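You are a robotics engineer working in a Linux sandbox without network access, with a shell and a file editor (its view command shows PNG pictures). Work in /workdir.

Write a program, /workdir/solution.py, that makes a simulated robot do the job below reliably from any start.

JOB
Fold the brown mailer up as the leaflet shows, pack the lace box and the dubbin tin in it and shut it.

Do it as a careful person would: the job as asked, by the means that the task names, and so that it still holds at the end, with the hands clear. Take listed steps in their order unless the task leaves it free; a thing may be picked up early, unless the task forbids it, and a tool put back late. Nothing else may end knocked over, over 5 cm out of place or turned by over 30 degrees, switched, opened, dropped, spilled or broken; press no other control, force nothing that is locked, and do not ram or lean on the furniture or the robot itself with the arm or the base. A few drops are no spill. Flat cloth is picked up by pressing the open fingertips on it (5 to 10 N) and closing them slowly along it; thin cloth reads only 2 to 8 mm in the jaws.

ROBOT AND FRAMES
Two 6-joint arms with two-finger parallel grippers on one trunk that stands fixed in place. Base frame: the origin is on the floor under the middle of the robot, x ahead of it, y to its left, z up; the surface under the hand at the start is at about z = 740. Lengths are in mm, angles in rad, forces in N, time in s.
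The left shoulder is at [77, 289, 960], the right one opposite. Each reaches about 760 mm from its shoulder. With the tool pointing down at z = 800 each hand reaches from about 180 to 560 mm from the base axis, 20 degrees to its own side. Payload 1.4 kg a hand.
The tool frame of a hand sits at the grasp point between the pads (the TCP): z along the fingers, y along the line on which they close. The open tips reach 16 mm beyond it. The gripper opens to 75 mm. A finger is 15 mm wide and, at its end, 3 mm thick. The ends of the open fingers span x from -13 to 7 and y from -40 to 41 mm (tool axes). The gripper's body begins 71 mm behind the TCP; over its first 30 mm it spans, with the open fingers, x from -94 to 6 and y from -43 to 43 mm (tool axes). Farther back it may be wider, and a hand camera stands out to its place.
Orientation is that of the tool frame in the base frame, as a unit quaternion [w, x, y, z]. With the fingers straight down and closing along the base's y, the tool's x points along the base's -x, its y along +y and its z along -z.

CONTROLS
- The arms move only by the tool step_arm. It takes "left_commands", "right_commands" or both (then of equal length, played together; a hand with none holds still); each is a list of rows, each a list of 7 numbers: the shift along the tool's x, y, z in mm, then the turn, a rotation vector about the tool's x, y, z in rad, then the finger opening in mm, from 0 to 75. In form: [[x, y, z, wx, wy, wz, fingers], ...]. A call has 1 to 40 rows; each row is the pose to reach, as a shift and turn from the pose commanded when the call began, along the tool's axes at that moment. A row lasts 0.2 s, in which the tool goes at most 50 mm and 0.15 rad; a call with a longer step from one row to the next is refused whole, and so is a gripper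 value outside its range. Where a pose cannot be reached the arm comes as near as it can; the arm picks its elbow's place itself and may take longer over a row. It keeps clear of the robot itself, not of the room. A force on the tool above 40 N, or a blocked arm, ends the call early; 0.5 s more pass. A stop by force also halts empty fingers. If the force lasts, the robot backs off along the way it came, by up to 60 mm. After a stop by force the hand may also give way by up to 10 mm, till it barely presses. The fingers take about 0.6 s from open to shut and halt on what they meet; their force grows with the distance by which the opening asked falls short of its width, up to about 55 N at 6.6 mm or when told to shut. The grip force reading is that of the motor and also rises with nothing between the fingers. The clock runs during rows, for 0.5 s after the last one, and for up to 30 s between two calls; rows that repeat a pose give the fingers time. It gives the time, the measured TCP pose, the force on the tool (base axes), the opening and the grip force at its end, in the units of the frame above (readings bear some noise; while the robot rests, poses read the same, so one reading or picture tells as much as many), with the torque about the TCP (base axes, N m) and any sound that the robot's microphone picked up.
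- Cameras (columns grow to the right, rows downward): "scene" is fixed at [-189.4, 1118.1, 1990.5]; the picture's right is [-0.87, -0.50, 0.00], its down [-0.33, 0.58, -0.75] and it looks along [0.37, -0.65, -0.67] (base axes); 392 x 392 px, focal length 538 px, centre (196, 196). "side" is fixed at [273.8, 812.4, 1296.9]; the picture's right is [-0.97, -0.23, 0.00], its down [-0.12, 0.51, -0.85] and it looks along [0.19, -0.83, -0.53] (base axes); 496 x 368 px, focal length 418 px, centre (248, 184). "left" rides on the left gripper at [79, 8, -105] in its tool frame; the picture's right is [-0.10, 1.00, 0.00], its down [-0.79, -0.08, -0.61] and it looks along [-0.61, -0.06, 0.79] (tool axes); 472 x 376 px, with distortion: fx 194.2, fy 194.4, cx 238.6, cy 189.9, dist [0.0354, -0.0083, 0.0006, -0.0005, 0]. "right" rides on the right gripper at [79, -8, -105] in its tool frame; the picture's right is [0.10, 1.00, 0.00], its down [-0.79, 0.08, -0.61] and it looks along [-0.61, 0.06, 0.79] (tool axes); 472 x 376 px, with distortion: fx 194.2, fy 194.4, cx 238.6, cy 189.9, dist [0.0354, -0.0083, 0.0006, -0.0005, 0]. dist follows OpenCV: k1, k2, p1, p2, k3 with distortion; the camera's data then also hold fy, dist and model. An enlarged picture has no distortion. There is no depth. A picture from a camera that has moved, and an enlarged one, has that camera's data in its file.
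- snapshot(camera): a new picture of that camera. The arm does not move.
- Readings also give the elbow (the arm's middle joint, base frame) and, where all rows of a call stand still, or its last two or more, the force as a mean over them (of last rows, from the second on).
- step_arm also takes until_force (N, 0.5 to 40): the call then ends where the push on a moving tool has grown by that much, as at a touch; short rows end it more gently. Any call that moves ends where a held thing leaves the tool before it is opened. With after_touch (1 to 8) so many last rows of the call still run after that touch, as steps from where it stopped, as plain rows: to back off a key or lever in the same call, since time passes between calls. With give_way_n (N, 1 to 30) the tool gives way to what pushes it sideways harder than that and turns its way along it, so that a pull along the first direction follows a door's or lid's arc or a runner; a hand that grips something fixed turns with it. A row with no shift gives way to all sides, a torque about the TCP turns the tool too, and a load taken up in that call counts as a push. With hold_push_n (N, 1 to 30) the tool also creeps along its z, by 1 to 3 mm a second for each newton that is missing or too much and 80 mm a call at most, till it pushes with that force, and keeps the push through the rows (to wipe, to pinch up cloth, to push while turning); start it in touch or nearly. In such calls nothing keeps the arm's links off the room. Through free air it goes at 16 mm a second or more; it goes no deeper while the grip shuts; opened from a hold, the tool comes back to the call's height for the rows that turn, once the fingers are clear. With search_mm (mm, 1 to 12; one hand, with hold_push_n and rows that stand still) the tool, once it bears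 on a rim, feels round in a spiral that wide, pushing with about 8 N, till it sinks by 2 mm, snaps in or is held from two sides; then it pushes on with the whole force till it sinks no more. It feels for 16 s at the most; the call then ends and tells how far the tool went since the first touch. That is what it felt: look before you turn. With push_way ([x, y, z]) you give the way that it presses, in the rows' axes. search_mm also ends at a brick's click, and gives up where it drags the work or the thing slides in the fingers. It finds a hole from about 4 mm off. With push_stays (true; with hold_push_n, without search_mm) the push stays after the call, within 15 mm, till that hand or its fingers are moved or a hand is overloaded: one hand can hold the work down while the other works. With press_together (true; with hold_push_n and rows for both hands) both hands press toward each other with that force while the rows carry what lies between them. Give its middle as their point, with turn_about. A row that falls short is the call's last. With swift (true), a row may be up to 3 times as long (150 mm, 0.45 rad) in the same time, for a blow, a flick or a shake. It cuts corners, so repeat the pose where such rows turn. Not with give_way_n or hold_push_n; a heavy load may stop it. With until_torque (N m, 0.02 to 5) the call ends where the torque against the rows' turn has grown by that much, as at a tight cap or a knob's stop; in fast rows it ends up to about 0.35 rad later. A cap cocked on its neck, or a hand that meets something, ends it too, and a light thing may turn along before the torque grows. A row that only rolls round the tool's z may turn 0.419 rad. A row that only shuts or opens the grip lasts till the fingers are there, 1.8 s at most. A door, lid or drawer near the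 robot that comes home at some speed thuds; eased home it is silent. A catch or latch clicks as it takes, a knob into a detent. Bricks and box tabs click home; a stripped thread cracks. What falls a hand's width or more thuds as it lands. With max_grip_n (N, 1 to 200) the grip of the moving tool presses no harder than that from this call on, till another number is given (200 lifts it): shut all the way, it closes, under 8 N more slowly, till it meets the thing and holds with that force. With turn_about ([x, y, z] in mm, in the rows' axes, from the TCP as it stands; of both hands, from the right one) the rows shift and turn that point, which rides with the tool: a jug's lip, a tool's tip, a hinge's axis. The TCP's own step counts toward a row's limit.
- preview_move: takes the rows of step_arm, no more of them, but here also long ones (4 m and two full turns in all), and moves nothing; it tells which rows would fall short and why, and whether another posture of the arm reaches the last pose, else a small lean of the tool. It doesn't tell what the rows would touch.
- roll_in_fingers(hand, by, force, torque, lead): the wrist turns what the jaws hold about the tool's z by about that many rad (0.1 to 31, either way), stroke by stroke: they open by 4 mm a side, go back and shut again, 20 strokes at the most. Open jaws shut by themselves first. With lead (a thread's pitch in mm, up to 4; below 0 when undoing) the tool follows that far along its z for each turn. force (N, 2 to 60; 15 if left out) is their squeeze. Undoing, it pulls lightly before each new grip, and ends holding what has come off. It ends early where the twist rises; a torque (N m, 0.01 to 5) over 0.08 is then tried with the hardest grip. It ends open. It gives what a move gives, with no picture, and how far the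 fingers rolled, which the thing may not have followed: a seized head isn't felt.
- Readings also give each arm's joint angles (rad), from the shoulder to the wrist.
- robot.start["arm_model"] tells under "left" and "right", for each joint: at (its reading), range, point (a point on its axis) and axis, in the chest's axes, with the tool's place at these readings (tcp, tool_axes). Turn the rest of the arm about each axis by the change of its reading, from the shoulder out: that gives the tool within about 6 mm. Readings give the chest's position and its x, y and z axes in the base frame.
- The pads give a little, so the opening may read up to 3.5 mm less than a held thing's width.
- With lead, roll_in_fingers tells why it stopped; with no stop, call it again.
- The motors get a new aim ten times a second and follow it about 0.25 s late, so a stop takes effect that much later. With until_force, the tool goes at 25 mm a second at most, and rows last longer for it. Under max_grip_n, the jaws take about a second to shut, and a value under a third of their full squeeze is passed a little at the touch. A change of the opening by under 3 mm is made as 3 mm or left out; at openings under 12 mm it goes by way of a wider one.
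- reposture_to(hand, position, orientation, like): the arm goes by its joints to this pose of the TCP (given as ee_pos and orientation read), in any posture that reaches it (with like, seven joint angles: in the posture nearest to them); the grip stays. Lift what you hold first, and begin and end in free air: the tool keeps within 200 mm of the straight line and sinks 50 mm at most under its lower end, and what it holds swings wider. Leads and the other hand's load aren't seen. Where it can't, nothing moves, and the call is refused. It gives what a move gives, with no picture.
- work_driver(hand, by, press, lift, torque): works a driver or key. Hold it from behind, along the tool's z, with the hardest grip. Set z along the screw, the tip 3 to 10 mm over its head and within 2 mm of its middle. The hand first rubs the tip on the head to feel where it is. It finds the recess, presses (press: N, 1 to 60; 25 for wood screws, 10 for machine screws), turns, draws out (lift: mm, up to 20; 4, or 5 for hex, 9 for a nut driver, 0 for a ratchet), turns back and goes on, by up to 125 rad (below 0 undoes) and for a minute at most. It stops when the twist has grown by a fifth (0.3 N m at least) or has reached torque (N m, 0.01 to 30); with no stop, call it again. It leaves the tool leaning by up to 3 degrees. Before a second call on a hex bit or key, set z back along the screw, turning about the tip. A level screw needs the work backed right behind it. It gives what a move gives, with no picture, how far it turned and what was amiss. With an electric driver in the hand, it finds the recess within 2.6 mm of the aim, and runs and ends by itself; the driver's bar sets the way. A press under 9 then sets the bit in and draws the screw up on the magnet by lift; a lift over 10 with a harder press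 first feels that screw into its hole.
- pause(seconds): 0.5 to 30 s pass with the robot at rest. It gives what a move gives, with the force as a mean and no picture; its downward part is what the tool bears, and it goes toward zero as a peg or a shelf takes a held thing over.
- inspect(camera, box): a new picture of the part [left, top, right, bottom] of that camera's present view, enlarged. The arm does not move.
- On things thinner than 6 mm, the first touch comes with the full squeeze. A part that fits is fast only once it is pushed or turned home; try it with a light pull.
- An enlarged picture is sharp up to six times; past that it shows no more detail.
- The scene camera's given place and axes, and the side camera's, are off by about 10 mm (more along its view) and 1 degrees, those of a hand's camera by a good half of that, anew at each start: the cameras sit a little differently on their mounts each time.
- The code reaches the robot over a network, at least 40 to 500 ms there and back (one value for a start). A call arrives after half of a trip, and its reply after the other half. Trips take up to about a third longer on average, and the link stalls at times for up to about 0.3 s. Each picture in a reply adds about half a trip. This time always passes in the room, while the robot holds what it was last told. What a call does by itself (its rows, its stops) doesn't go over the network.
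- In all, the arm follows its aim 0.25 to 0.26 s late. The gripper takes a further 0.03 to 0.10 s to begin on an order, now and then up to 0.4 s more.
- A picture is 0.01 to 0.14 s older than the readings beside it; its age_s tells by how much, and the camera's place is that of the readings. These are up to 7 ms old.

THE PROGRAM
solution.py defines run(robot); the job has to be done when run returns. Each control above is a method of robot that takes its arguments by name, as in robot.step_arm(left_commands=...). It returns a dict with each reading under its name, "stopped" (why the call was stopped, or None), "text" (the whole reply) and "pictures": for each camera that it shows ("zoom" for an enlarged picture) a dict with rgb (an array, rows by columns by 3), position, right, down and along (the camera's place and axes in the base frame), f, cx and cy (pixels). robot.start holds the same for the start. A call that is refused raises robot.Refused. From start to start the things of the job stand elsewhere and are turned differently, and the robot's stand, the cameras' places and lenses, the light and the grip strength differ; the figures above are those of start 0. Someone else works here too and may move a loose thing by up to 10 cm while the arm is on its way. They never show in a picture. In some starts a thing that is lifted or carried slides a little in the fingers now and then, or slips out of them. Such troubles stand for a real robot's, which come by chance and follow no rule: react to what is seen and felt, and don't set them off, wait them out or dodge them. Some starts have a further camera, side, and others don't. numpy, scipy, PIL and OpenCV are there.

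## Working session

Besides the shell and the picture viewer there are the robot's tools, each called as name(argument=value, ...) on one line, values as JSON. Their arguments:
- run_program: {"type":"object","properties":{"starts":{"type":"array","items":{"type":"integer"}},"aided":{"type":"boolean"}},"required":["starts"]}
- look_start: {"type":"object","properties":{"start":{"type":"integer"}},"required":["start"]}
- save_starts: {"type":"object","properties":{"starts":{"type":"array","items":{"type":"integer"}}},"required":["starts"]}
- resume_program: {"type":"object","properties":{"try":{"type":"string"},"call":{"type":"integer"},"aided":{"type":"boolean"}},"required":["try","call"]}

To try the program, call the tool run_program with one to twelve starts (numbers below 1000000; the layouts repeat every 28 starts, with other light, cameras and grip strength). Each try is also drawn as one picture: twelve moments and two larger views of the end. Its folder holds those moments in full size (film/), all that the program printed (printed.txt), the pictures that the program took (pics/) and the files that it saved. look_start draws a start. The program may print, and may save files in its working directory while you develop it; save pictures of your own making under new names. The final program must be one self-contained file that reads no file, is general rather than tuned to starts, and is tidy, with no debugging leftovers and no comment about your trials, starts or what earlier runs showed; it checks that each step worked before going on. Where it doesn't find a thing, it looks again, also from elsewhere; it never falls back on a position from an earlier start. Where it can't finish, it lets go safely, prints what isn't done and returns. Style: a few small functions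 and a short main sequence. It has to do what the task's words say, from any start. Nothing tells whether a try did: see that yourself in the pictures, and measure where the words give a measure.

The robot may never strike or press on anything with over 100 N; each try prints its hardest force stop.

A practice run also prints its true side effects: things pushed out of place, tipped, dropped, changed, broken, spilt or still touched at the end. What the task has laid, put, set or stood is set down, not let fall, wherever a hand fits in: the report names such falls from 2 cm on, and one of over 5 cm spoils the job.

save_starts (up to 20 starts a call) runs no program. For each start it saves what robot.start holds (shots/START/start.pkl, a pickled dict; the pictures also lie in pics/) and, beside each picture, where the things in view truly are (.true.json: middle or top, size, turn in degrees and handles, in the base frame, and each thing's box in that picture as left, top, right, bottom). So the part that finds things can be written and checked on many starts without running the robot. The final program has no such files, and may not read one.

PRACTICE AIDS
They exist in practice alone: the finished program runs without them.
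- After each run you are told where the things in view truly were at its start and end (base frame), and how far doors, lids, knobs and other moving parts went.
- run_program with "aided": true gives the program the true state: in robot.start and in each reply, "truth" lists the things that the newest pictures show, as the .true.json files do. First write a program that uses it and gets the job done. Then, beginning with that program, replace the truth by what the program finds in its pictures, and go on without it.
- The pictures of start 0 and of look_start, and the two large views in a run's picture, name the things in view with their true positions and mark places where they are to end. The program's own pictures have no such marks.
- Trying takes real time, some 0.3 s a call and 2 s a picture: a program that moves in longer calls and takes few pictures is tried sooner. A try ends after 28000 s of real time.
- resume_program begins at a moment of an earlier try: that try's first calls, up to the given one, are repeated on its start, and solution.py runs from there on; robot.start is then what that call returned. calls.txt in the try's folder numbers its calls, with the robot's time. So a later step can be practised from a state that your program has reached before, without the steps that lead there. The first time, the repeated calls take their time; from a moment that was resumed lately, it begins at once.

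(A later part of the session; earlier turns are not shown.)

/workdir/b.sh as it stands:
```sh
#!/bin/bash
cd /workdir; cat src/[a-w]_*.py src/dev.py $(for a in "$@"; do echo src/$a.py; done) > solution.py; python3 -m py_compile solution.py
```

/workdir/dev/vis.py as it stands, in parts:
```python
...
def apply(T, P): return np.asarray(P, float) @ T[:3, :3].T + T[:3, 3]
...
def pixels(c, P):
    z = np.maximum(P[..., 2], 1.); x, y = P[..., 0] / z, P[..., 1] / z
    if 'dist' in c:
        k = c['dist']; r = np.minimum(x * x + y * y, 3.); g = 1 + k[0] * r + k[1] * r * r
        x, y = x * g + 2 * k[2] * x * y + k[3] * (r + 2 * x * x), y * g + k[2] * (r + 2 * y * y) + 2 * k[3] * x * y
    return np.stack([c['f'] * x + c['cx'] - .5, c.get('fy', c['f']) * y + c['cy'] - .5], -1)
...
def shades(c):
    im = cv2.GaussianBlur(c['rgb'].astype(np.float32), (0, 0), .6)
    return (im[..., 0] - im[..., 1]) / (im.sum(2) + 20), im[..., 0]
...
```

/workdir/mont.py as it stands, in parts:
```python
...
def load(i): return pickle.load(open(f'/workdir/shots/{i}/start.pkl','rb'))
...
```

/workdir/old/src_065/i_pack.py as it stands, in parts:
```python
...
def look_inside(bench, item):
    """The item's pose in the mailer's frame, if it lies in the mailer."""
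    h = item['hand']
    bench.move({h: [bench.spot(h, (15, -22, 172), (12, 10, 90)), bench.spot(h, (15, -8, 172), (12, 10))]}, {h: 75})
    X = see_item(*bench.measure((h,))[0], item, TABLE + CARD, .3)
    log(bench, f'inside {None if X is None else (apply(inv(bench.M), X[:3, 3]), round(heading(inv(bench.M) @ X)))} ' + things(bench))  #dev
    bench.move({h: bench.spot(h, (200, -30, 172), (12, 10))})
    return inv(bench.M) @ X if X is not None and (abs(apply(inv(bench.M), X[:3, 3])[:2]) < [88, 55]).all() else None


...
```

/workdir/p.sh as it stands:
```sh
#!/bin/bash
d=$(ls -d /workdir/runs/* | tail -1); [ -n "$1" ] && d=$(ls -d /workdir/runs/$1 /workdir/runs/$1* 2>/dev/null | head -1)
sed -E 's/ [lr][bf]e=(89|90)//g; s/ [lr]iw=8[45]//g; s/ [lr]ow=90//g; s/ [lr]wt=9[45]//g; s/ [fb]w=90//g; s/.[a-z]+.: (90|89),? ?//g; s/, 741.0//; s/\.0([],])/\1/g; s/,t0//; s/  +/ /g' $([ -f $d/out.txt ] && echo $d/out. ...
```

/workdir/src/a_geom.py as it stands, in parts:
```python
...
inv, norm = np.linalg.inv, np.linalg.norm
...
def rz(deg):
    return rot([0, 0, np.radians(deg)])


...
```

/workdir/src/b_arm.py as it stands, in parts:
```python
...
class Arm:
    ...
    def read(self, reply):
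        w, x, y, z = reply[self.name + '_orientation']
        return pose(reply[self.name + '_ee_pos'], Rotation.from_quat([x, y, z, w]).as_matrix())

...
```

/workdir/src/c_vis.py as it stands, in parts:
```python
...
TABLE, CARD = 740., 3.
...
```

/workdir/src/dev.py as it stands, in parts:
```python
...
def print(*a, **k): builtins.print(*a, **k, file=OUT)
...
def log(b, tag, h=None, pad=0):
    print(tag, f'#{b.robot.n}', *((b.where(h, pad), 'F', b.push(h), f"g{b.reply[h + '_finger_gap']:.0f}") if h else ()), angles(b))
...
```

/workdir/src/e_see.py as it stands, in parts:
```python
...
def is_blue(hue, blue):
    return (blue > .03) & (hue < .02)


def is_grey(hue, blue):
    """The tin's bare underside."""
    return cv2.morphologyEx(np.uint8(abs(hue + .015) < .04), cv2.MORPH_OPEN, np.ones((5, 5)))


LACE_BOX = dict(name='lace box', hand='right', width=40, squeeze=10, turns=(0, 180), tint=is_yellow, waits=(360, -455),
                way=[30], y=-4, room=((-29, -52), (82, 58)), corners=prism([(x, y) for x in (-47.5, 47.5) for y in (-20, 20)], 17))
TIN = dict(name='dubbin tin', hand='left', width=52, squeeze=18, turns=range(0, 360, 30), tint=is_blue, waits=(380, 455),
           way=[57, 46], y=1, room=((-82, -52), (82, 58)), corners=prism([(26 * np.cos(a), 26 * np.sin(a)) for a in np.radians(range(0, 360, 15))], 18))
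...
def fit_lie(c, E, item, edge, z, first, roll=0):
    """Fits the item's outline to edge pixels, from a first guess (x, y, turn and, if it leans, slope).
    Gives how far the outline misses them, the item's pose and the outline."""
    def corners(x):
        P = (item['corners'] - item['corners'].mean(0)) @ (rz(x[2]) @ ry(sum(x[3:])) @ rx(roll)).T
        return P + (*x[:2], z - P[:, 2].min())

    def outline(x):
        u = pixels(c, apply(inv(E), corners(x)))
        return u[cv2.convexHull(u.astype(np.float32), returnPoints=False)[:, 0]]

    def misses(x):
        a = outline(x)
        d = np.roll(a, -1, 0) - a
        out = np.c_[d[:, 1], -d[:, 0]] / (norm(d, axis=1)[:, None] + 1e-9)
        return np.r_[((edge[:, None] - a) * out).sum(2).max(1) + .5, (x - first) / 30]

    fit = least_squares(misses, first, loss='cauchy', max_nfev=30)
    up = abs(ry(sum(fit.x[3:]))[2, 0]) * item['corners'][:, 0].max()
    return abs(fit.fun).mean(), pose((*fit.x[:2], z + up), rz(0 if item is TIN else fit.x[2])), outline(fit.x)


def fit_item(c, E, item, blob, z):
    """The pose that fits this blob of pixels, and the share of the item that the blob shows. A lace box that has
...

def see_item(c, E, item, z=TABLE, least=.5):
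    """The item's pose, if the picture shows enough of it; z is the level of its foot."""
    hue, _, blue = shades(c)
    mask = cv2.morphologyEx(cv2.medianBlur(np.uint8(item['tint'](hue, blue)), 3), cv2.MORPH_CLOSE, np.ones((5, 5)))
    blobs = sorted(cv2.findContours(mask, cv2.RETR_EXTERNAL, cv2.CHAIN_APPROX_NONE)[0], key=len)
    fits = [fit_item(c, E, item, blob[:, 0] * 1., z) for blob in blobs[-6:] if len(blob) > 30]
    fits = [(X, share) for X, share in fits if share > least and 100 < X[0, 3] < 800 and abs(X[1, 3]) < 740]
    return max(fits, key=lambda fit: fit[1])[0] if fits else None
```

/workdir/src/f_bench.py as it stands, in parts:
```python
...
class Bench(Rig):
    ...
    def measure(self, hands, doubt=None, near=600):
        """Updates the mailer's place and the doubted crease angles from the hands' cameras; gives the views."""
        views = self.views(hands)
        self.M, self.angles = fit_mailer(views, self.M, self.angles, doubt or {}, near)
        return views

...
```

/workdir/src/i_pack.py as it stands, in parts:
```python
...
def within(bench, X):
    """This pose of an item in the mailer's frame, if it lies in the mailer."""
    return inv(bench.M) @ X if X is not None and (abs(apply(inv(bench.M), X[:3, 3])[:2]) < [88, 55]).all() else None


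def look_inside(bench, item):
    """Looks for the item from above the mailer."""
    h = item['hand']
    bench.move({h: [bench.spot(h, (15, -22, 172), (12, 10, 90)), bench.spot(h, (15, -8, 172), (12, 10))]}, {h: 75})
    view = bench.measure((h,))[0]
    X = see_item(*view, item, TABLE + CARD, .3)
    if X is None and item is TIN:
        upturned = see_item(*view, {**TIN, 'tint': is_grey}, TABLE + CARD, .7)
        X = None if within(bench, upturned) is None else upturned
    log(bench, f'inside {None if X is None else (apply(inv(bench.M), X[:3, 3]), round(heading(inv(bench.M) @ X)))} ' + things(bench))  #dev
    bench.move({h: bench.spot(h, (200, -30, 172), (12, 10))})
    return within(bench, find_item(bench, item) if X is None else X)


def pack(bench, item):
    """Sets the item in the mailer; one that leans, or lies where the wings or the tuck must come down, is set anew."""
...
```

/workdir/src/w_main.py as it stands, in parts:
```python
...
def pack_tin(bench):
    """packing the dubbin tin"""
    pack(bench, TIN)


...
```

```bash
cd /workdir && ./p.sh 096_start201 | cut -c1-220 | tail -40; cat t17.py; cat > t19.py <<'P'
import sys, glob, pickle, time
for f in sorted(glob.glob('src/[a-w]_*.py')): exec(compile(open(f).read(), f, 'exec'))
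P=pickle.load(open('cache/pics.pkl','rb'))
tiles=[]
for name,n,c,E,T,M,ang in P:
    if n<100: continue
    c=dict(c); c['rgb']=c['rgb'].astype(np.float32)
    X=see_item(c,E,{**TIN,'tint':is_grey},TABLE,.7)
    if X is None: continue
    u=pixels(c,apply(inv(E),X[:3,3]+[0,0,15])[None])[0]
    im=np.ascontiguousarray(c['rgb'].clip(0,255).astype(np.uint8)); col=im[int(np.clip(u[1],0,375)),int(np.clip(u[0],0,471))].copy()
    cv2.circle(im,tuple(int(v) for v in u),22,(255,0,0),2); tiles.append(cv2.resize(im,(314,250))); print(name,n,col, norm(X[:3,3]-E[:3,3]).round())
while len(tiles)%4: tiles.append(tiles[0]*0)
cv2.imwrite('/tmp/fp.png',np.vstack([np.hstack(tiles[i:i+4]) for i in range(0,len(tiles),4)])[...,::-1])
P
timeout 500 python3 t19.py
```

```text
case 087_start201 540 [0]
lose {'lace box': [125, 85], 'dubbin tin': [120, 85]}
pick [ 359.5 -456.9] (array([ 359. , -457.2]), 179) lac[378, -452, 748],-1 inM[446.7 -23.8 5. ] dub[401, 456, 749],179,t0 inM[-460.8 15. 6. ] #544 M[394, -5],-89,t0 bw=89 l=-27 llw=90 rlw=94 tf=58
lead lag[0. 0. 0.] #545 [451.3 -25.1 26.7] F [ 0.4 0.6 -0.4] g75 M[394, -5],-89 bw=89 l=-27 llw=90 rlw=94 tf=58
lead lag[0. 0. 0.] #546 [450.6 -26.2 1.4] F [-0.1 1.4 0.5] g75 M[394, -5],-89 bw=89 l=-27 llw=90 rlw=94 tf=58
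lost lac[377, -133, 783],91,t52 inM[127.7 -19.2 40. ] dub[401, 456, 749],179 inM[-460.8 15. 6. ] #551 M[394, -5],-89,t0 bw=89 l=-27 llw=90 rlw=94 tf=58
 seen #555 [378.1 -6.1] -89.2 {} | true M[394, -5],-89 bw=89 l=-27 llw=90 rlw=94 tf=58
inside (array([126.9, -20.9, 38.5]), 3) lac[377, -133, 783],91,t52 inM[127.7 -19.2 40. ] dub[401, 456, 749],179 inM[-460.8 15. 6. ] #555 M[394, -5],-89,t0 bw=89 l=-27 llw=90 rlw=94 tf=58
 survey [376.2 -7. ] -89.3 [] 0.03 #559 M[394, -5],-89 l=-27 llw=90 rlw=94
pick [ 354.1 -145.5] (array([ 361.3, -140.3]), -89) lac[377, -133, 783],91,t52 inM[127.7 -19.2 40. ] dub[401, 456, 749],179 inM[-460.8 15. 6. ] #563 M[394, -5],-89,t0 llw=90 rlw=94
lead lag[0. 0. 0.] #564 [133.1 -15.7 69.5] F [-0.6 -0.8 -1. ] g75 M[394, -5],-89 bw=89 llw=90 rlw=94
lead lag[ 0.2 0.4 -1.4] #566 [133.3 -18.2 42.7] F [ 0. 1.7 -0.5] g75 M[394, -5],-89 bw=89 llw=90 rlw=94
STOP 569 stopped in row 15 (right hand): the held thing left the tool; the commanded pose is now the measured one
pick [ 390.5 -298.3] (array([ 397.5, -300.4]), 162) lac[382, -308, 788],71,t90 inM[302.7 -17.3 45. ] dub[401, 456, 749],179 inM[-460.8 15. 6. ] #577 M[394, -5],-89,t0 l=-27 llw=90 rlw=94
pick [ 397.5 -300.4] (array([ 362.9, -310.8]), -110) lac[382, -308, 788],71,t90 inM[302.7 -17.3 45. ] dub[401, 456, 749],179 inM[-460.8 15. 6. ] #579 M[394, -5],-89,t0 bw=89 l=-27 llw=90 rlw=94 tf=58
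pick [ 362.9 -310.8] (array([ 364.4, -309.7]), -110) lac[382, -308, 788],71,t90 inM[302.7 -17.3 45. ] dub[401, 456, 749],179 inM[-460.8 15. 6. ] #581 M[394, -5],-89,t0 l=-27 llw=90 rlw=94
lead lag[0. 0. 0.] #582 [302.9 -15.4 74.5] F [ 0.6 -0.2 -0.7] g75 M[394, -5],-89 l=-27 llw=90 rlw=94
lead lag[0. 0. 0.] #583 [302.5 -15. 48.8] F [-0.3 -0.5 -0. ] g75 M[394, -5],-89 l=-27 llw=90 rlw=94
pick [ 360.9 -450.9] (array([ 359.9, -452.8]), 0) lac[380, -449, 755],-180,t173 inM[443.7 -21.7 12. ] dub[401, 456, 749],179 inM[-460.8 15. 6. ] #593 M[394, -5],-89,t0 bw=89 l=-27 llw=90 rlw=94 tf=58
lead lag[0. 0. 0.] #594 [444.7 -22.3 27.3] F [ 0. 0.2 -0.6] g75 M[394, -5],-89 bw=89 l=-27 llw=90 rlw=94 tf=58
lead lag[0. 0. 0.] #595 [444.9 -21.3 1.3] F [ 1. -0. -0.2] g75 M[394, -5],-89 bw=89 l=-27 llw=90 rlw=94 tf=58
 survey [375.2 -5.2] -89.2 [] 0.01 #600 M[394, -5],-89 bw=89 l=-27 llw=90 rlw=94
seat -1.0460780293425103 False lac[376, -220, 832],-89,t180 inM[214.7 -21.7 89. ] dub[401, 456, 749],179 inM[-460.8 15. 6. ] #600 [216.5 -19.8 83. ] F [-0.1 0.4 1.1] g39 M[394, -5],-89,t0 bw=89 l=-27 
 seen #602 [377.7 -6.3] -89.0 {} | true M[394, -5],-89 bw=89 l=-27 rlw=94
lead lag[ 1.9 0.8 -0.4] #604 [ 31.4 -15.5 69.7] F [-0.9 2.5 -0.6] g39 M[394, -5],-89 bw=89 l=-27 rlw=94
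lead lag[ 1.9 0.8 -0.4] #605 [31.6 -3.6 32.9] F [-0.9 0.5 -0.7] g39 M[394, -5],-89 bw=89 l=-27 rlw=94
lead lag[ 0.2 0.9 -1.9] #608 [31.6 -4.8 10. ] F [-1.2 0.8 0.3] g39 M[394, -5],-89 bw=89 l=-27 rlw=94
 seen #613 [377. -6.8] -89.0 {} | true M[394, -5],-89 bw=89 l=-27 llw=87 rlw=94 tf=57
inside (array([29.4, -1.4, 0. ]), 180) lac[391, -35, 751],-89,t180 inM[29.9 -3.5 8. ] dub[401, 456, 749],179 inM[-460.8 15. 6. ] #613 M[394, -5],-89,t0 bw=89 l=-27 llw=87 rlw=94 tf=57
 survey [375.3 -7.1] -89.3 [] 0.03 #618 M[394, -5],-89 l=-27 llw=87 rlw=94
pick [381.7 456. ] (array([380.6, 456.1]), 0) lac[391, -35, 751],-89,t180 inM[29.9 -3.5 8. ] dub[401, 456, 749],179 inM[-460.8 15. 6. ] #622 M[394, -5],-89,t0 bw=89 l=-27 llw=87 rlw=94 tf=57
lead lag[0. 0. 0.] #623 [462.7 10.3 27.3] F [-0.5 0.5 -0.2] g75 M[394, -5],-89 bw=89 l=-27 llw=87 rlw=94 tf=57
lead lag[0. 0. 0.] #624 [462.4 10.1 1.4] F [-0. 0.4 -0.2] g75 M[394, -5],-89 bw=89 l=-27 llw=87 rlw=94 tf=57
lost lac[391, -35, 751],-89,t180 inM[29.9 -3.5 8. ] dub[369, 205, 749],-60,t180 inM[-210.4 -21.3 6. ] #629 M[394, -5],-89 bw=89 l=-27 llw=87 rlw=94
 seen #633 [378.5 -5.9] -88.9 {} | true M[394, -5],-89 bw=89 l=-27 llw=87 rlw=94 tf=57
inside None lac[391, -35, 751],-89,t180 inM[29.9 -3.5 8. ] dub[369, 205, 749],-60,t180 inM[-210.4 -21.3 6. ] #633 M[394, -5],-89 bw=89 l=-27 llw=87 rlw=94 tf=57
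FAILED the dubbin tin is not to be seen
end #645 M[394, -5],-89 bw=89 l=-27 llw=87 rlw=94 tf=57
END lac[391, -35, 751],-89,t180 inM[29.9 -3.5 8. ] dub[369, 205, 749],-60,t180 inM[-210.4 -21.3 6. ]
exec(open('kit.py').read())
import sys
for r in sys.argv[1:]:
  for e in pickle.load(open(glob.glob(f'runs/{r}*')[0]+'/log.pkl','rb'))['log']:
    if 'pic' in e and 548<e['n']<(570 if r=='093' else 999):
        T={t['name']:t for t in e['r'].get('truth') or []}; c=dict(e['pic']); c['rgb']=c['rgb'].astype(np.float32)
        for item in (LACE_BOX,TIN):
            t=T.get(item['name'])
            if t and t['tilt']>10:
                DBG.clear(); X=see_item(c,e['eye'],item,TABLE+1,.3)
                print(r,e['n'],item['name'],t['tilt'],None if X is None else (apply(inv(e['M']),X[:3,3]),round(heading(inv(e['M'])@X))),[tuple(map(float,d)) for d in DBG][-3:])
087_start170 262 [68 72 56] 442.0
087_start170 284 [63 65 51] 443.0
087_start170 453 [66 68 54] 441.0
087_start170 481 [66 68 54] 442.0
087_start170 541 [167 160 151] 642.0
087_start172 382 [13 13 10] 735.0
087_start207 108 [117 139 134] 378.0
087_start207 170 [37 36 33] 703.0
087_start207 189 [37 47 42] 734.0
087_start207 257 [70 71 56] 437.0
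087_start207 279 [67 67 53] 433.0
087_start207 302 [76 77 61] 434.0
087_start207 440 [69 70 55] 434.0
087_start207 489 [73 74 58] 442.0
087_start207 508 [73 74 57] 436.0
087_start207 526 [73 75 57] 433.0
087_start212 304 [13 10  7] 738.0
087_start221 110 [109 128 122] 420.0
```

View /tmp/fp.png

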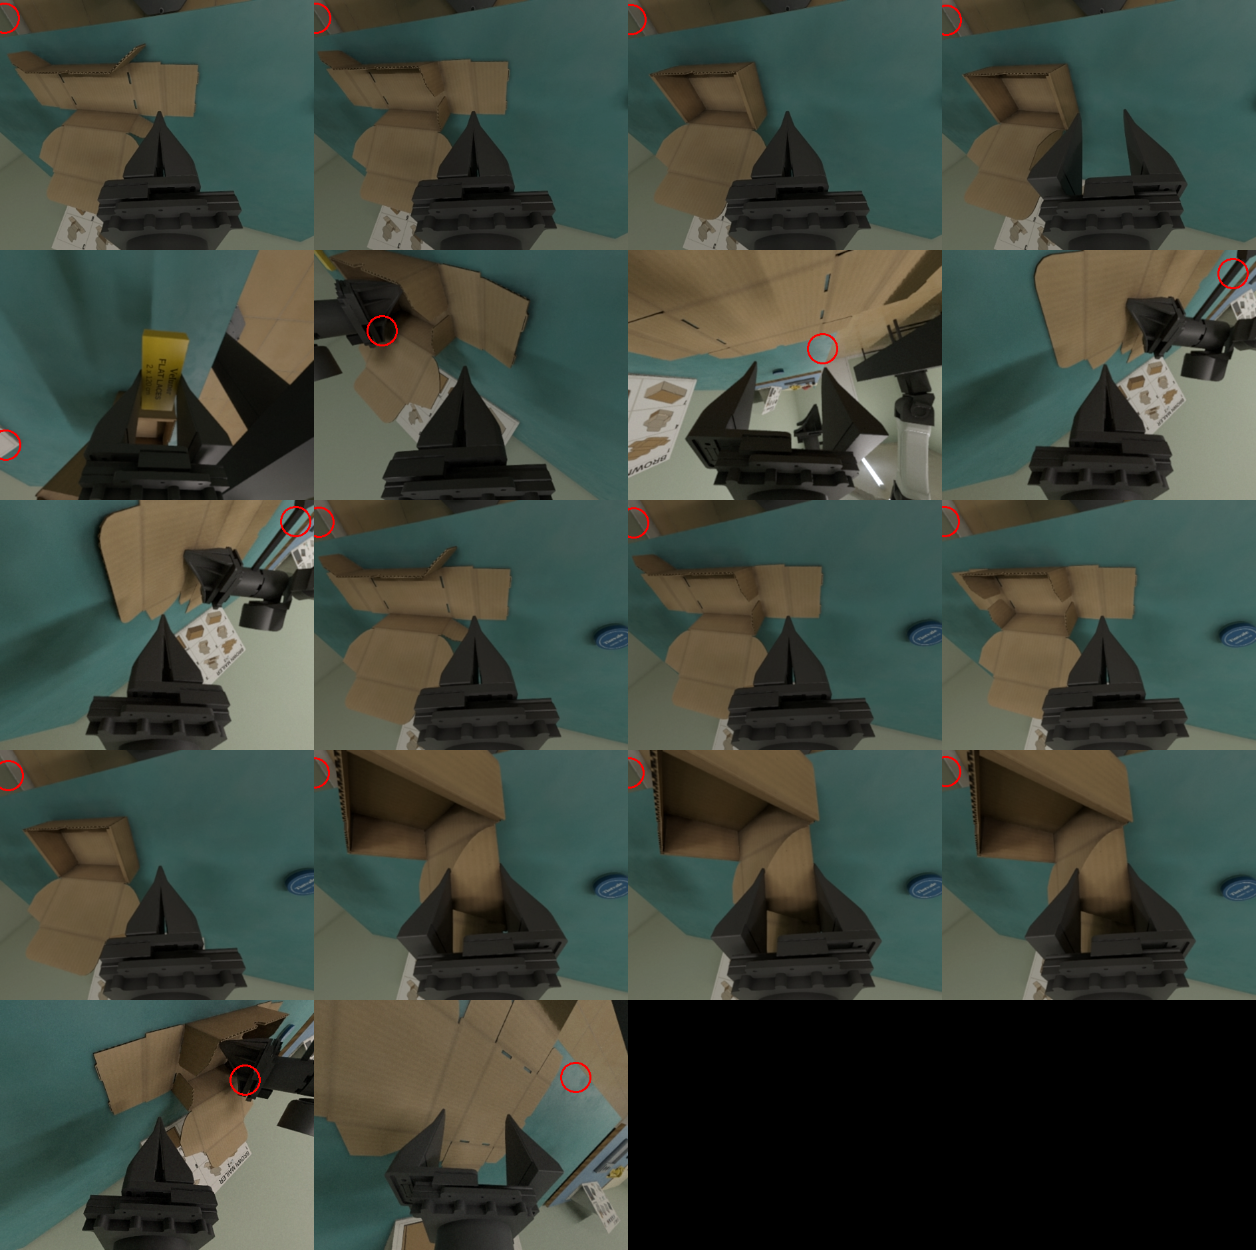

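```bash
cd /workdir && python3 - <<'P'
p='src/e_see.py'; s=open(p).read()
s=s.replace("rz(0 if item is TIN else fit.x[2])","rz(fit.x[2] if item is LACE_BOX else 0)")
i=s.index("def see_item")
s=s[:i]+'''def see_item(c, E, item, z=TABLE, least=.5, near=np.inf):
    """The item's pose, if the picture shows enough of it; z is the level of its foot. A plain underside counts only from close by."""
    hue, _, blue = shades(c)
    mask = cv2.morphologyEx(cv2.medianBlur(np.uint8(item['tint'](hue, blue)), 3), cv2.MORPH_CLOSE, np.ones((5, 5)))
    blobs = sorted(cv2.findContours(mask, cv2.RETR_EXTERNAL, cv2.CHAIN_APPROX_NONE)[0], key=len)
    fits = [fit_item(c, E, item, blob[:, 0] * 1., z) for blob in blobs[-6:] if len(blob) > 30]
    for X, share in sorted(fits, key=lambda fit: -fit[1]):
        if share > least and 100 < X[0, 3] < 800 and abs(X[1, 3]) < 740 and norm((X - E)[:3, 3]) < near:
            return X
    if item.get('underside'):
        return see_item(c, E, {**item, 'tint': item['underside'], 'underside': None}, z, .7, 330)
'''
open(p,'w').write(s)
p='src/i_pack.py'; s=open(p).read()
s=s.replace('''    view = bench.measure((h,))[0]
    X = see_item(*view, item, TABLE + CARD, .3)
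    if X is None and item is TIN:
        upturned = see_item(*view, {**TIN, 'tint': is_grey}, TABLE + CARD, .7)
        X = None if within(bench, upturned) is None else upturned
''','''    X = see_item(*bench.measure((h,))[0], item, TABLE + CARD, .3)
''')
open(p,'w').write(s)
p='src/w_main.py'; s=open(p).read()
s=s.replace("    pack(bench, TIN)","    pack(bench, {**TIN, 'underside': is_grey})")
open(p,'w').write(s)
P
grep -n "is TIN\|TIN\b" src/[a-w]*.py | cut -c1-140
cat > t17.py <<'P'
exec(open('kit.py').read())
import sys
for r in sys.argv[1:]:
  for e in pickle.load(open(glob.glob(f'runs/{r}*')[0]+'/log.pkl','rb'))['log']:
    if 'pic' in e and e['n']>618:
        T={t['name']:t for t in e['r'].get('truth') or []}; c=dict(e['pic']); c['rgb']=c['rgb'].astype(np.float32)
        t=T.get('dubbin tin'); X=see_item(c,e['eye'],{**TIN,'underside':is_grey})
        print(r,e['n'],t and (t['tilt'],round(norm(t['centre']-e['eye'][:3,3]))),None if X is None else apply(inv(e['M']),X[:3,3]))
P
python3 t17.py 096
echo '[{"dubbin tin":[120,85]},{"lace box":[75,85],"dubbin tin":[85,85]}]' > cache/todo.json && ./b.sh x_res
```

```text
src/e_see.py:143:TIN = dict(name='dubbin tin', hand='left', width=52, squeeze=18, turns=range(0, 360, 30), tint=is_blue, waits=(380, 455),
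src/w_main.py:9:    for item in (LACE_BOX, TIN):
src/w_main.py:94:    pack(bench, {**TIN, 'underside': is_grey})
096 620 (0, 356) [-463.    11.9   -3. ]
096 622 (0, 220) [-463.1   10.9   -3. ]
096 633 (180, 337) None
096 636 (180, 369) None
096 638 (180, 344) None
096 640 (180, 477) None
096 642 (180, 367) None
096 644 (180, 384) None
```

```bash
cd /workdir && sed -i 's/z, .7, 330)/z, .7, 400)/' src/e_see.py && python3 t17.py 096 094 && ./b.sh x_res && python3 - <<'P'
exec(open('kit.py').read())
tiles=[]
for e in pickle.load(open(glob.glob('runs/096*')[0]+'/log.pkl','rb'))['log']:
    if 'pic' in e and e['n']>630: tiles.append(e['pic']['rgb'].astype(np.uint8))
tiles=tiles[:6]
cv2.imwrite('/tmp/fp.png',np.vstack([np.hstack(tiles[i:i+3]) for i in range(0,6,3)])[...,::-1])
P
```

```text
096 620 (0, 356) [-463.    11.9   -3. ]
096 622 (0, 220) [-463.1   10.9   -3. ]
096 633 (180, 337) None
096 636 (180, 369) None
096 638 (180, 344) [-209.4  -22.4   -3. ]
096 640 (180, 477) None
096 642 (180, 367) [-211.6  -16.6   -3. ]
096 644 (180, 384) None
094 620 (180, 378) [-40.  -19.3  -3. ]
094 622 (180, 471) None
```

View /tmp/fp.png

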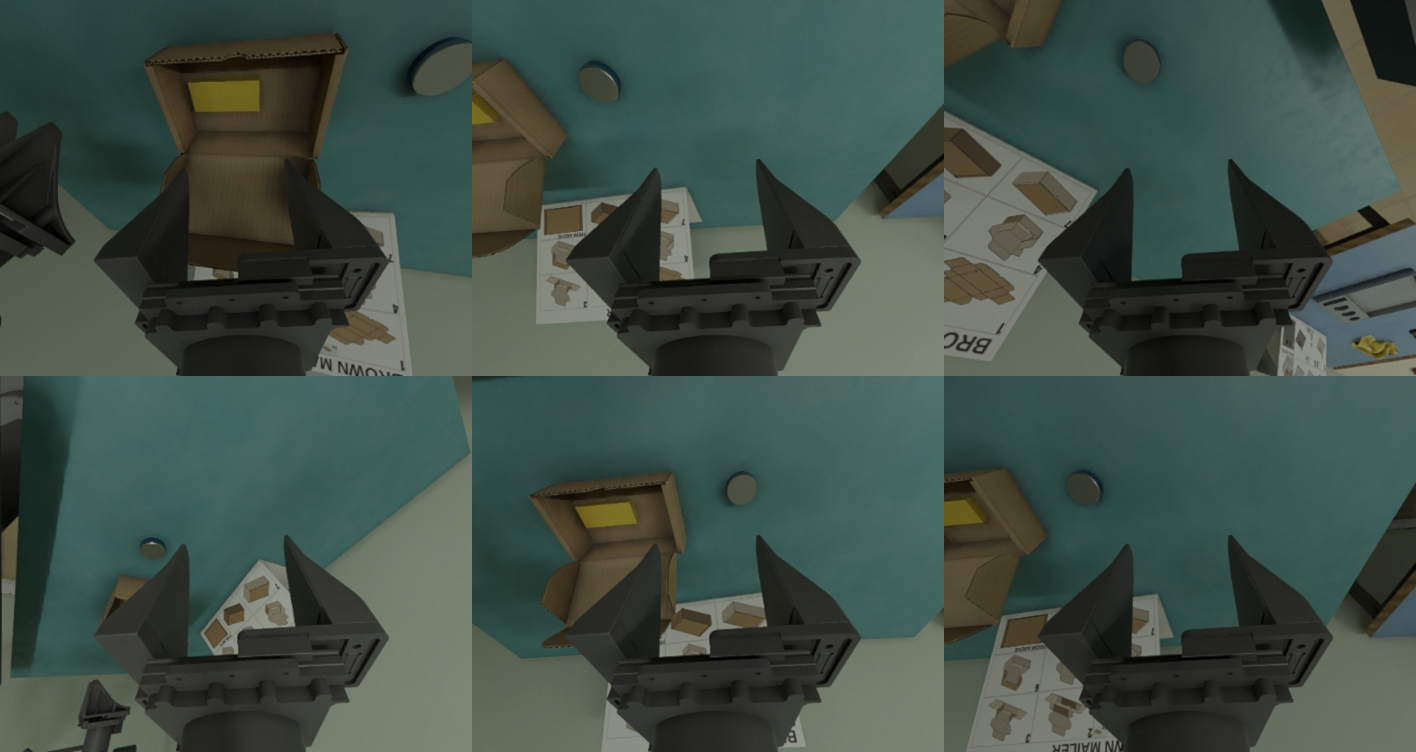

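```bash
cd /workdir && python3 - <<'P'
p='src/e_see.py'; s=open(p).read()
s=s.replace('''def is_grey(hue, blue):
    """The tin's bare underside."""
    return cv2.morphologyEx(np.uint8(abs(hue + .015) < .04), cv2.MORPH_OPEN, np.ones((5, 5)))''','''def is_grey_or_blue(hue, blue):
    """The tin's bare underside with its wall."""
    return cv2.morphologyEx(np.uint8(abs(hue + .015) < .04), cv2.MORPH_OPEN, np.ones((5, 5))) | is_blue(hue, blue)''')
open(p,'w').write(s)
P
sed -i 's/is_grey\b/is_grey_or_blue/' src/w_main.py t17.py t18.py t19.py; python3 t17.py 096 094; sed -i "s/X=see_item(c,E,{\*\*TIN,'tint':is_grey_or_blue},TABLE+CARD,.7)/X=see_item(c,E,{**TIN,'tint':is_grey_or_blue},TABLE+CARD,.7,400) if see_item(c,E,TIN) is None else None/" t18.py; timeout 500 python3 t18.py; ./b.sh x_res
```

```text
096 620 (0, 356) [-463.    11.9   -3. ]
096 622 (0, 220) [-463.1   10.9   -3. ]
096 633 (180, 337) [-212.7  -20.    -3. ]
096 636 (180, 369) [-216.7  -26.3   -3. ]
096 638 (180, 344) [-209.4  -22.4   -3. ]
096 640 (180, 477) None
096 642 (180, 367) [-211.6  -16.6   -3. ]
096 644 (180, 384) [-215.5  -24.1   -3. ]
094 620 (180, 378) [-40.  -19.3  -3. ]
094 622 (180, 471) None
328
```

resume_program(try="087_start201", call=540, aided=true)

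```text
start 201: the program ran to its end; ended at 1101 s after 89 calls; force stops 0; side effects: none; picture: runs/097_start201/film.png
truly, at the start (base frame, mm): brown mailer middle [285.0, 86.0, 741.0], turned -88.0 degrees; lace box middle [510.0, -161.0, 748.0], turned -46.0 degrees; brown mailer inside top [289.0, 86.0, 743.0], turned -88.0 degrees; dubbin tin middle [515.0, 395.0, 749.0], turned 150.0 degrees; brown mailer left back ear middle [371.0, 209.0, 741.0], turned to 0.0 degrees (shut 90.0, open 0.0); brown mailer left inner wall middle [279.0, 285.0, 741.0], turned to 0.0 degrees (shut 90.0, open 0.0); brown mailer left wall top middle [280.0, 250.0, 741.0], turned to 0.0 degrees (shut 90.0, open 0.0); brown mailer left outer wall middle [281.0, 216.0, 741.0], turned to -0.0 degrees (shut 90.0, open 0.0); brown mailer left lid wing middle [462.0, 201.0, 741.0], turned to 0.0 degrees (shut 90.0, open 0.0); brown mailer left front ear middle [192.0, 204.0, 741.0], turned to -0.0 degrees (shut 90.0, open 0.0); brown mailer back wall middle [375.0, 88.0, 741.0], turned to -0.0 degrees (shut 90.0, open 0.0); brown mailer lid middle [464.0, 90.0, 741.0], turned to -0.0 degrees (shut 90.0, open 0.0); brown mailer front wall middle [194.0, 83.0, 741.0], turned to 0.0 degrees (shut 90.0, open 0.0); brown mailer tuck flap middle [549.0, 93.0, 741.0], turned to -0.0 degrees (shut 90.0, open 0.0); brown mailer right inner wall middle [290.0, -113.0, 741.0], turned to 0.0 degrees (shut 90.0, open 0.0); brown mailer right back ear middle [377.0, -33.0, 741.0], turned to 0.0 degrees (shut 90.0, open 0.0)
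truly, at the end (base frame, mm): brown mailer middle [394.0, -5.0, 741.0], turned -89.0 degrees; lace box middle [391.0, -35.0, 751.0], turned 91.0 degrees; brown mailer inside top [398.0, -5.0, 743.0], turned -89.0 degrees; dubbin tin middle [396.0, 42.0, 752.0], turned -150.0 degrees; brown mailer right wall top middle [396.0, -101.0, 804.0], turned to 94.4 degrees (shut 90.0, open 0.0); brown mailer left wall top middle [393.0, 90.0, 804.0], turned to 94.6 degrees (shut 90.0, open 0.0); brown mailer left lid wing middle [460.0, 85.0, 867.0], turned to 85.0 degrees (shut 90.0, open 0.0); brown mailer right lid wing middle [464.0, -89.0, 867.0], turned to 93.9 degrees (shut 90.0, open 0.0); brown mailer right outer wall middle [396.0, -104.0, 773.0], turned to 89.6 degrees (shut 90.0, open 0.0); brown mailer left outer wall middle [392.0, 93.0, 773.0], turned to 89.6 degrees (shut 90.0, open 0.0); brown mailer right inner wall middle [396.0, -97.0, 773.0], turned to 84.9 degrees (shut 90.0, open 0.0); brown mailer left inner wall middle [393.0, 86.0, 773.0], turned to 84.7 degrees (shut 90.0, open 0.0); brown mailer right back ear middle [429.0, -100.0, 772.0], turned to 89.5 degrees (shut 90.0, open 0.0); brown mailer left back ear middle [426.0, 90.0, 772.0], turned to 89.5 degrees (shut 90.0, open 0.0); brown mailer front wall middle [335.0, -6.0, 773.0], turned to 89.5 degrees (shut 90.0, open 0.0); brown mailer lid middle [482.0, -4.0, 855.0], turned to -28.5 degrees (shut 90.0, open 0.0)
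truly, parts that move: brown mailer left back ear turns from 90 (shut) to 0 (open) degrees: 0 at the start, 0 to 89.5 on the way, 89.5 at the end; brown mailer left inner wall turns from 90 (shut) to 0 (open) degrees: 0 at the start, 0 to 84.7 on the way, 84.7 at the end; brown mailer left wall top turns from 90 (shut) to 0 (open) degrees: 0 at the start, 0 to 94.6 on the way, 94.6 at the end; brown mailer left outer wall turns from 90 (shut) to 0 (open) degrees: -0 at the start, -0 to 89.6 on the way, 89.6 at the end; brown mailer left lid wing turns from 90 (shut) to 0 (open) degrees: 0 at the start, 0 to 89.5 on the way, 85 at the end; brown mailer left front ear turns from 90 (shut) to 0 (open) degrees: -0 at the start, -0 to 89.5 on the way, 89.5 at the end; brown mailer back wall turns from 90 (shut) to 0 (open) degrees: -0 at the start, -0 to 89.3 on the way, 89.3 at the end; brown mailer lid turns from 90 (shut) to 0 (open) degrees: -0 at the start, -28.5 to -0 on the way, -28.5 at the end
  survey [376.   -6.1] -88.8 [] 0.03 #628 M[394.0, -5.0, 741.0],-89.0,t0 fw=90 l=-28 lbe=90 liw=85 llw=85 low=90 lwt=95 rbe=90 riw=85 rlw=94 row=90 rw
end #629 M[394.0, -5.0, 741.0],-89.0,t0 fw=90 l=-28 lbe=90 liw=85 llw=85 low=90 lwt=95 rbe=90 riw=85 rlw=94 row=90 rwt=94
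END lac[391.0, -35.0, 751.0],91.0,t0 inM[29.9 -3.5  8. ] dub[396.0, 42.0, 752.0],-150.0,t180 inM[-47.    2.8   9. ]
```

resume_program(try="087_start201", call=540, aided=true)

```text
start 201: the program ran to its end; ended at 1133 s after 90 calls; force stops 0; side effects: none; picture: runs/098_start201/film.png
truly, at the start (base frame, mm): brown mailer middle [285.0, 86.0, 741.0], turned -88.0 degrees; lace box middle [510.0, -161.0, 748.0], turned -46.0 degrees; brown mailer inside top [289.0, 86.0, 743.0], turned -88.0 degrees; dubbin tin middle [515.0, 395.0, 749.0], turned 150.0 degrees; brown mailer left back ear middle [371.0, 209.0, 741.0], turned to 0.0 degrees (shut 90.0, open 0.0); brown mailer left inner wall middle [279.0, 285.0, 741.0], turned to 0.0 degrees (shut 90.0, open 0.0); brown mailer left wall top middle [280.0, 250.0, 741.0], turned to 0.0 degrees (shut 90.0, open 0.0); brown mailer left outer wall middle [281.0, 216.0, 741.0], turned to -0.0 degrees (shut 90.0, open 0.0); brown mailer left lid wing middle [462.0, 201.0, 741.0], turned to 0.0 degrees (shut 90.0, open 0.0); brown mailer left front ear middle [192.0, 204.0, 741.0], turned to -0.0 degrees (shut 90.0, open 0.0); brown mailer back wall middle [375.0, 88.0, 741.0], turned to -0.0 degrees (shut 90.0, open 0.0); brown mailer lid middle [464.0, 90.0, 741.0], turned to -0.0 degrees (shut 90.0, open 0.0); brown mailer front wall middle [194.0, 83.0, 741.0], turned to 0.0 degrees (shut 90.0, open 0.0); brown mailer tuck flap middle [549.0, 93.0, 741.0], turned to -0.0 degrees (shut 90.0, open 0.0); brown mailer right inner wall middle [290.0, -113.0, 741.0], turned to 0.0 degrees (shut 90.0, open 0.0); brown mailer right back ear middle [377.0, -33.0, 741.0], turned to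 0.0 degrees (shut 90.0, open 0.0)
truly, at the end (base frame, mm): brown mailer middle [400.0, 9.0, 741.0], turned -90.0 degrees; lace box middle [388.0, -44.0, 782.0], turned 90.0 degrees; brown mailer inside top [404.0, 10.0, 743.0], turned -90.0 degrees; dubbin tin middle [401.0, 456.0, 749.0], turned 179.0 degrees; brown mailer left wall top middle [399.0, 105.0, 804.0], turned to 94.6 degrees (shut 90.0, open 0.0); brown mailer right wall top middle [400.0, -86.0, 804.0], turned to 94.4 degrees (shut 90.0, open 0.0); brown mailer left lid wing middle [465.0, 97.0, 867.0], turned to 89.3 degrees (shut 90.0, open 0.0); brown mailer right lid wing middle [467.0, -75.0, 867.0], turned to 93.7 degrees (shut 90.0, open 0.0); brown mailer left outer wall middle [399.0, 108.0, 773.0], turned to 89.6 degrees (shut 90.0, open 0.0); brown mailer right outer wall middle [400.0, -89.0, 773.0], turned to 89.6 degrees (shut 90.0, open 0.0); brown mailer left inner wall middle [399.0, 101.0, 773.0], turned to 84.7 degrees (shut 90.0, open 0.0); brown mailer right inner wall middle [400.0, -82.0, 773.0], turned to 84.9 degrees (shut 90.0, open 0.0); brown mailer left back ear middle [432.0, 105.0, 772.0], turned to 89.5 degrees (shut 90.0, open 0.0); brown mailer right back ear middle [433.0, -85.0, 772.0], turned to 89.5 degrees (shut 90.0, open 0.0); brown mailer front wall middle [340.0, 9.0, 773.0], turned to 89.5 degrees (shut 90.0, open 0.0); brown mailer lid middle [486.0, 10.0, 855.0], turned to -27.6 degrees (shut 90.0, open 0.0)
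truly, parts that move: brown mailer left back ear turns from 90 (shut) to 0 (open) degrees: 0 at the start, 0 to 89.5 on the way, 89.5 at the end; brown mailer left inner wall turns from 90 (shut) to 0 (open) degrees: 0 at the start, 0 to 84.7 on the way, 84.7 at the end; brown mailer left wall top turns from 90 (shut) to 0 (open) degrees: 0 at the start, 0 to 94.6 on the way, 94.6 at the end; brown mailer left outer wall turns from 90 (shut) to 0 (open) degrees: -0 at the start, -0 to 89.6 on the way, 89.6 at the end; brown mailer left lid wing turns from 90 (shut) to 0 (open) degrees: 0 at the start, 0 to 89.5 on the way, 89.3 at the end; brown mailer left front ear turns from 90 (shut) to 0 (open) degrees: -0 at the start, -0 to -0 on the way, -0 at the end; brown mailer back wall turns from 90 (shut) to 0 (open) degrees: -0 at the start, -0 to 89.4 on the way, 89.4 at the end; brown mailer lid turns from 90 (shut) to 0 (open) degrees: -0 at the start, -27.6 to -0 on the way, -27.6 at the end
FAILED the lace box is not at its place in the mailer
end #630 M[400.0, 9.0, 741.0],-90.0,t0 fw=90 l=-28 lbe=90 liw=85 llw=89 low=90 lwt=95 rbe=90 riw=85 rlw=94 row=90 rwt=94
END lac[388.0, -44.0, 782.0],90.0,t43 inM[ 53. -12.  39.] dub[401.0, 456.0, 749.0],179.0,t0 inM[-447.    1.    6.]
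```

```bash
cd /workdir && ./p.sh 098_start201 | cut -c1-200 | head -40; python3 - <<'P'
exec(open('kit.py').read())
tiles=[]
for e in pickle.load(open(glob.glob('runs/098*')[0]+'/log.pkl','rb'))['log']:
    if 'pic' in e and e['n']>549 and e['pic']['rgb'].shape[1]==472: tiles.append(e['pic']['rgb'].astype(np.uint8)); print(e['n'],end=' ')
tiles=tiles[:6]
cv2.imwrite('/tmp/fp.png',np.vstack([np.hstack(tiles[i:i+3]) for i in range(0,6,3)])[...,::-1])
P
```

```text
case 087_start201 540 [0]
lose {'lace box': [75, 85], 'dubbin tin': [85, 85]}
pick [ 358.8 -456.9] (array([ 359. , -457.6]), 179) lac[378, -452, 748],-1 inM[446.7 -23.8 5. ] dub[401, 456, 749],179,t0 inM[-460.8 15. 6. ] #544 M[394, -5],-89,t0 bw=89 l=-27 llw=90 rlw=94 tf=58
lead lag[0. 0. 0.] #545 [450.9 -23.8 27.1] F [-0.1 -0.3 -0.5] g75 M[394, -5],-89 bw=89 l=-27 llw=90 rlw=94 tf=58
lead lag[0. 0. 0.] #546 [450.5 -25. 2.1] F [-0.2 0.9 0.1] g75 M[394, -5],-89 bw=89 l=-27 llw=90 rlw=94 tf=58
lost lac[381, -74, 787],91,t55 inM[ 68.8 -14.2 44. ] dub[401, 456, 749],179 inM[-460.8 15. 6. ] #551 M[394, -5],-89,t0 bw=89 l=-27 llw=90 rlw=94 tf=58
 seen #555 [376.9 -7.1] -89.0 {} | true M[394, -5],-89 bw=89 l=-27 llw=90 rlw=94 tf=58
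inside (array([ 68.9, -13.1, 39.4]), 178) lac[381, -74, 787],91,t55 inM[ 68.8 -14.2 44. ] dub[401, 456, 749],179 inM[-460.8 15. 6. ] #555 M[394, -5],-89,t0 bw=89 l=-27 llw=90 rlw=94 tf=58
 survey [375.3 -7.8] -89.2 [] 0.03 #559 M[394, -5],-89 l=-27 llw=90 rlw=94
lead lag[0. 0. 0.] #561 [ 69.2 -14.8 69.3] F [-0.3 0.3 0.8] g54 M[394, -5],-89 bw=89 l=-27 llw=90 rlw=94
lead lag[0. 0. 0.] #562 [ 68.7 -14.3 44.5] F [-1. 1.4 0.5] g54 M[394, -5],-89 bw=89 l=-27 llw=90 rlw=94
 seen #569 [380.9 1.9] -89.0 {} | true M[398, 4],-89 bw=89 l=-27 llw=89 rlw=94 tf=58
inside (array([ 65.6, -13. , 37.8]), 177) lac[385, -62, 786],91,t52 inM[ 65.8 -14.1 43. ] dub[401, 456, 749],179 inM[-451.9 10.9 6. ] #569 M[398, 4],-89,t0 bw=89 l=-27 llw=89 rlw=94 tf=58
 survey [380.1 2.8] -89.0 [] 0.03 #573 M[398, 4],-89 l=-27 llw=89 rlw=94
lead lag[0. 0. 0.] #575 [ 65.8 -14.1 67.7] F [-0.5 -0.2 -0.2] g54 M[398, 4],-89 bw=89 l=-27 llw=89 rlw=94
lead lag[0. 0. 0.] #576 [ 66.2 -14. 42.4] F [-1. 0.4 -0.8] g54 M[398, 4],-89 bw=89 l=-27 llw=89 rlw=94
 seen #583 [381.4 3.1] -89.0 {} | true M[398, 5],-89 bw=89 l=-27 llw=89 rlw=94 tf=57
inside (array([ 62.9, -10.4, 36.3]), 176) lac[387, -58, 785],90,t50 inM[ 62.8 -12.1 42. ] dub[401, 456, 749],179 inM[-450.9 10.9 6. ] #583 M[398, 5],-89,t0 bw=89 l=-27 llw=89 rlw=94 tf=57
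 survey [380. 4.2] -89.2 [] 0.03 #587 M[398, 5],-89 l=-27 llw=89 rlw=94
lead lag[0. 0. 0.] #589 [ 63.6 -10.8 66.3] F [-1.1 0.5 -0.3] g54 M[398, 5],-89 bw=89 l=-27 llw=89 rlw=94
lead lag[0. 0. 0.] #590 [ 63.3 -10.8 41.4] F [-0.2 0.5 -0. ] g54 M[398, 5],-89 bw=89 l=-27 llw=89 rlw=94
 seen #597 [382.7 4.5] -89.3 {} | true M[399, 7],-89 bw=89 l=-27 llw=89 rlw=94 tf=57
inside (array([57.6, -9.5, 34.1]), 177) lac[388, -51, 783],90,t46 inM[ 57.8 -12. 40. ] dub[401, 456, 749],179 inM[-448.9 9.8 6. ] #597 M[399, 7],-89,t0 bw=89 l=-27 llw=89 rlw=94 tf=57
 survey [381.4 7.2] -89.4 [] 0.03 #601 M[399, 7],-89 l=-27 llw=89 rlw=94
lead lag[0. 0. 0.] #603 [ 57.6 -10.4 64.6] F [ 0.4 0.2 -1.2] g54 M[399, 7],-89 bw=89 l=-27 llw=89 rlw=94
lead lag[0. 0. 0.] #604 [ 57.3 -10.1 39.3] F [ 0.2 0.4 -0. ] g54 M[399, 7],-89 bw=89 l=-27 llw=89 rlw=94
 seen #611 [383.1 6.9] -89.5 {} | true M[399, 9],-89 bw=89 l=-28 llw=89 rlw=94 tf=57
inside (array([54.5, -9.8, 32.8]), 177) lac[388, -46, 782],90,t44 inM[ 54.8 -12. 39. ] dub[401, 456, 749],179 inM[-446.9 9.8 6. ] #611 M[399, 9],-89,t0 bw=89 l=-28 llw=89 rlw=94 tf=57
 survey [381.4 8.1] -89.6 [] 0.03 #615 M[399, 9],-89 l=-28 llw=89 rlw=94
lead lag[0. 0. 0.] #617 [54.4 -9.9 63. ] F [ 0.9 -0.2 -1.9] g54 M[399, 9],-89 bw=89 l=-28 llw=89 rlw=94
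lead lag[0. 0. 0.] #618 [ 54.9 -10.7 37.7] F [ 0.3 0.9 -0.5] g54 M[399, 9],-89 bw=89 l=-28 llw=89 rlw=94
 seen #625 [382.3 7.2] -89.4 {} | true M[400, 9],-90 bw=89 l=-28 llw=89 rlw=94 tf=57
inside (array([57.4, 0.6, 0. ]), -168) lac[388, -44, 782],90,t43 inM[ 53. -12. 39.] dub[401, 456, 749],179 inM[-447. 1. 6.] #625 M[400, 9],-90,t0 bw=89 l=-28 llw=89 rlw=94 tf=57
 survey [381.1 8.6] -89.6 [] 0.03 #629 M[400, 9],-90 l=-28 llw=89 rlw=94
FAILED the lace box is not at its place in the mailer
end #630 M[400, 9],-90 l=-28 llw=89 rlw=94
END lac[388, -44, 782],90,t43 inM[ 53. -12. 39.] dub[401, 456, 749],179 inM[-447. 1. 6.]
555 558 559 569 572 573 583 586 587 597 600 601 611 614 615 625 628 629 
```

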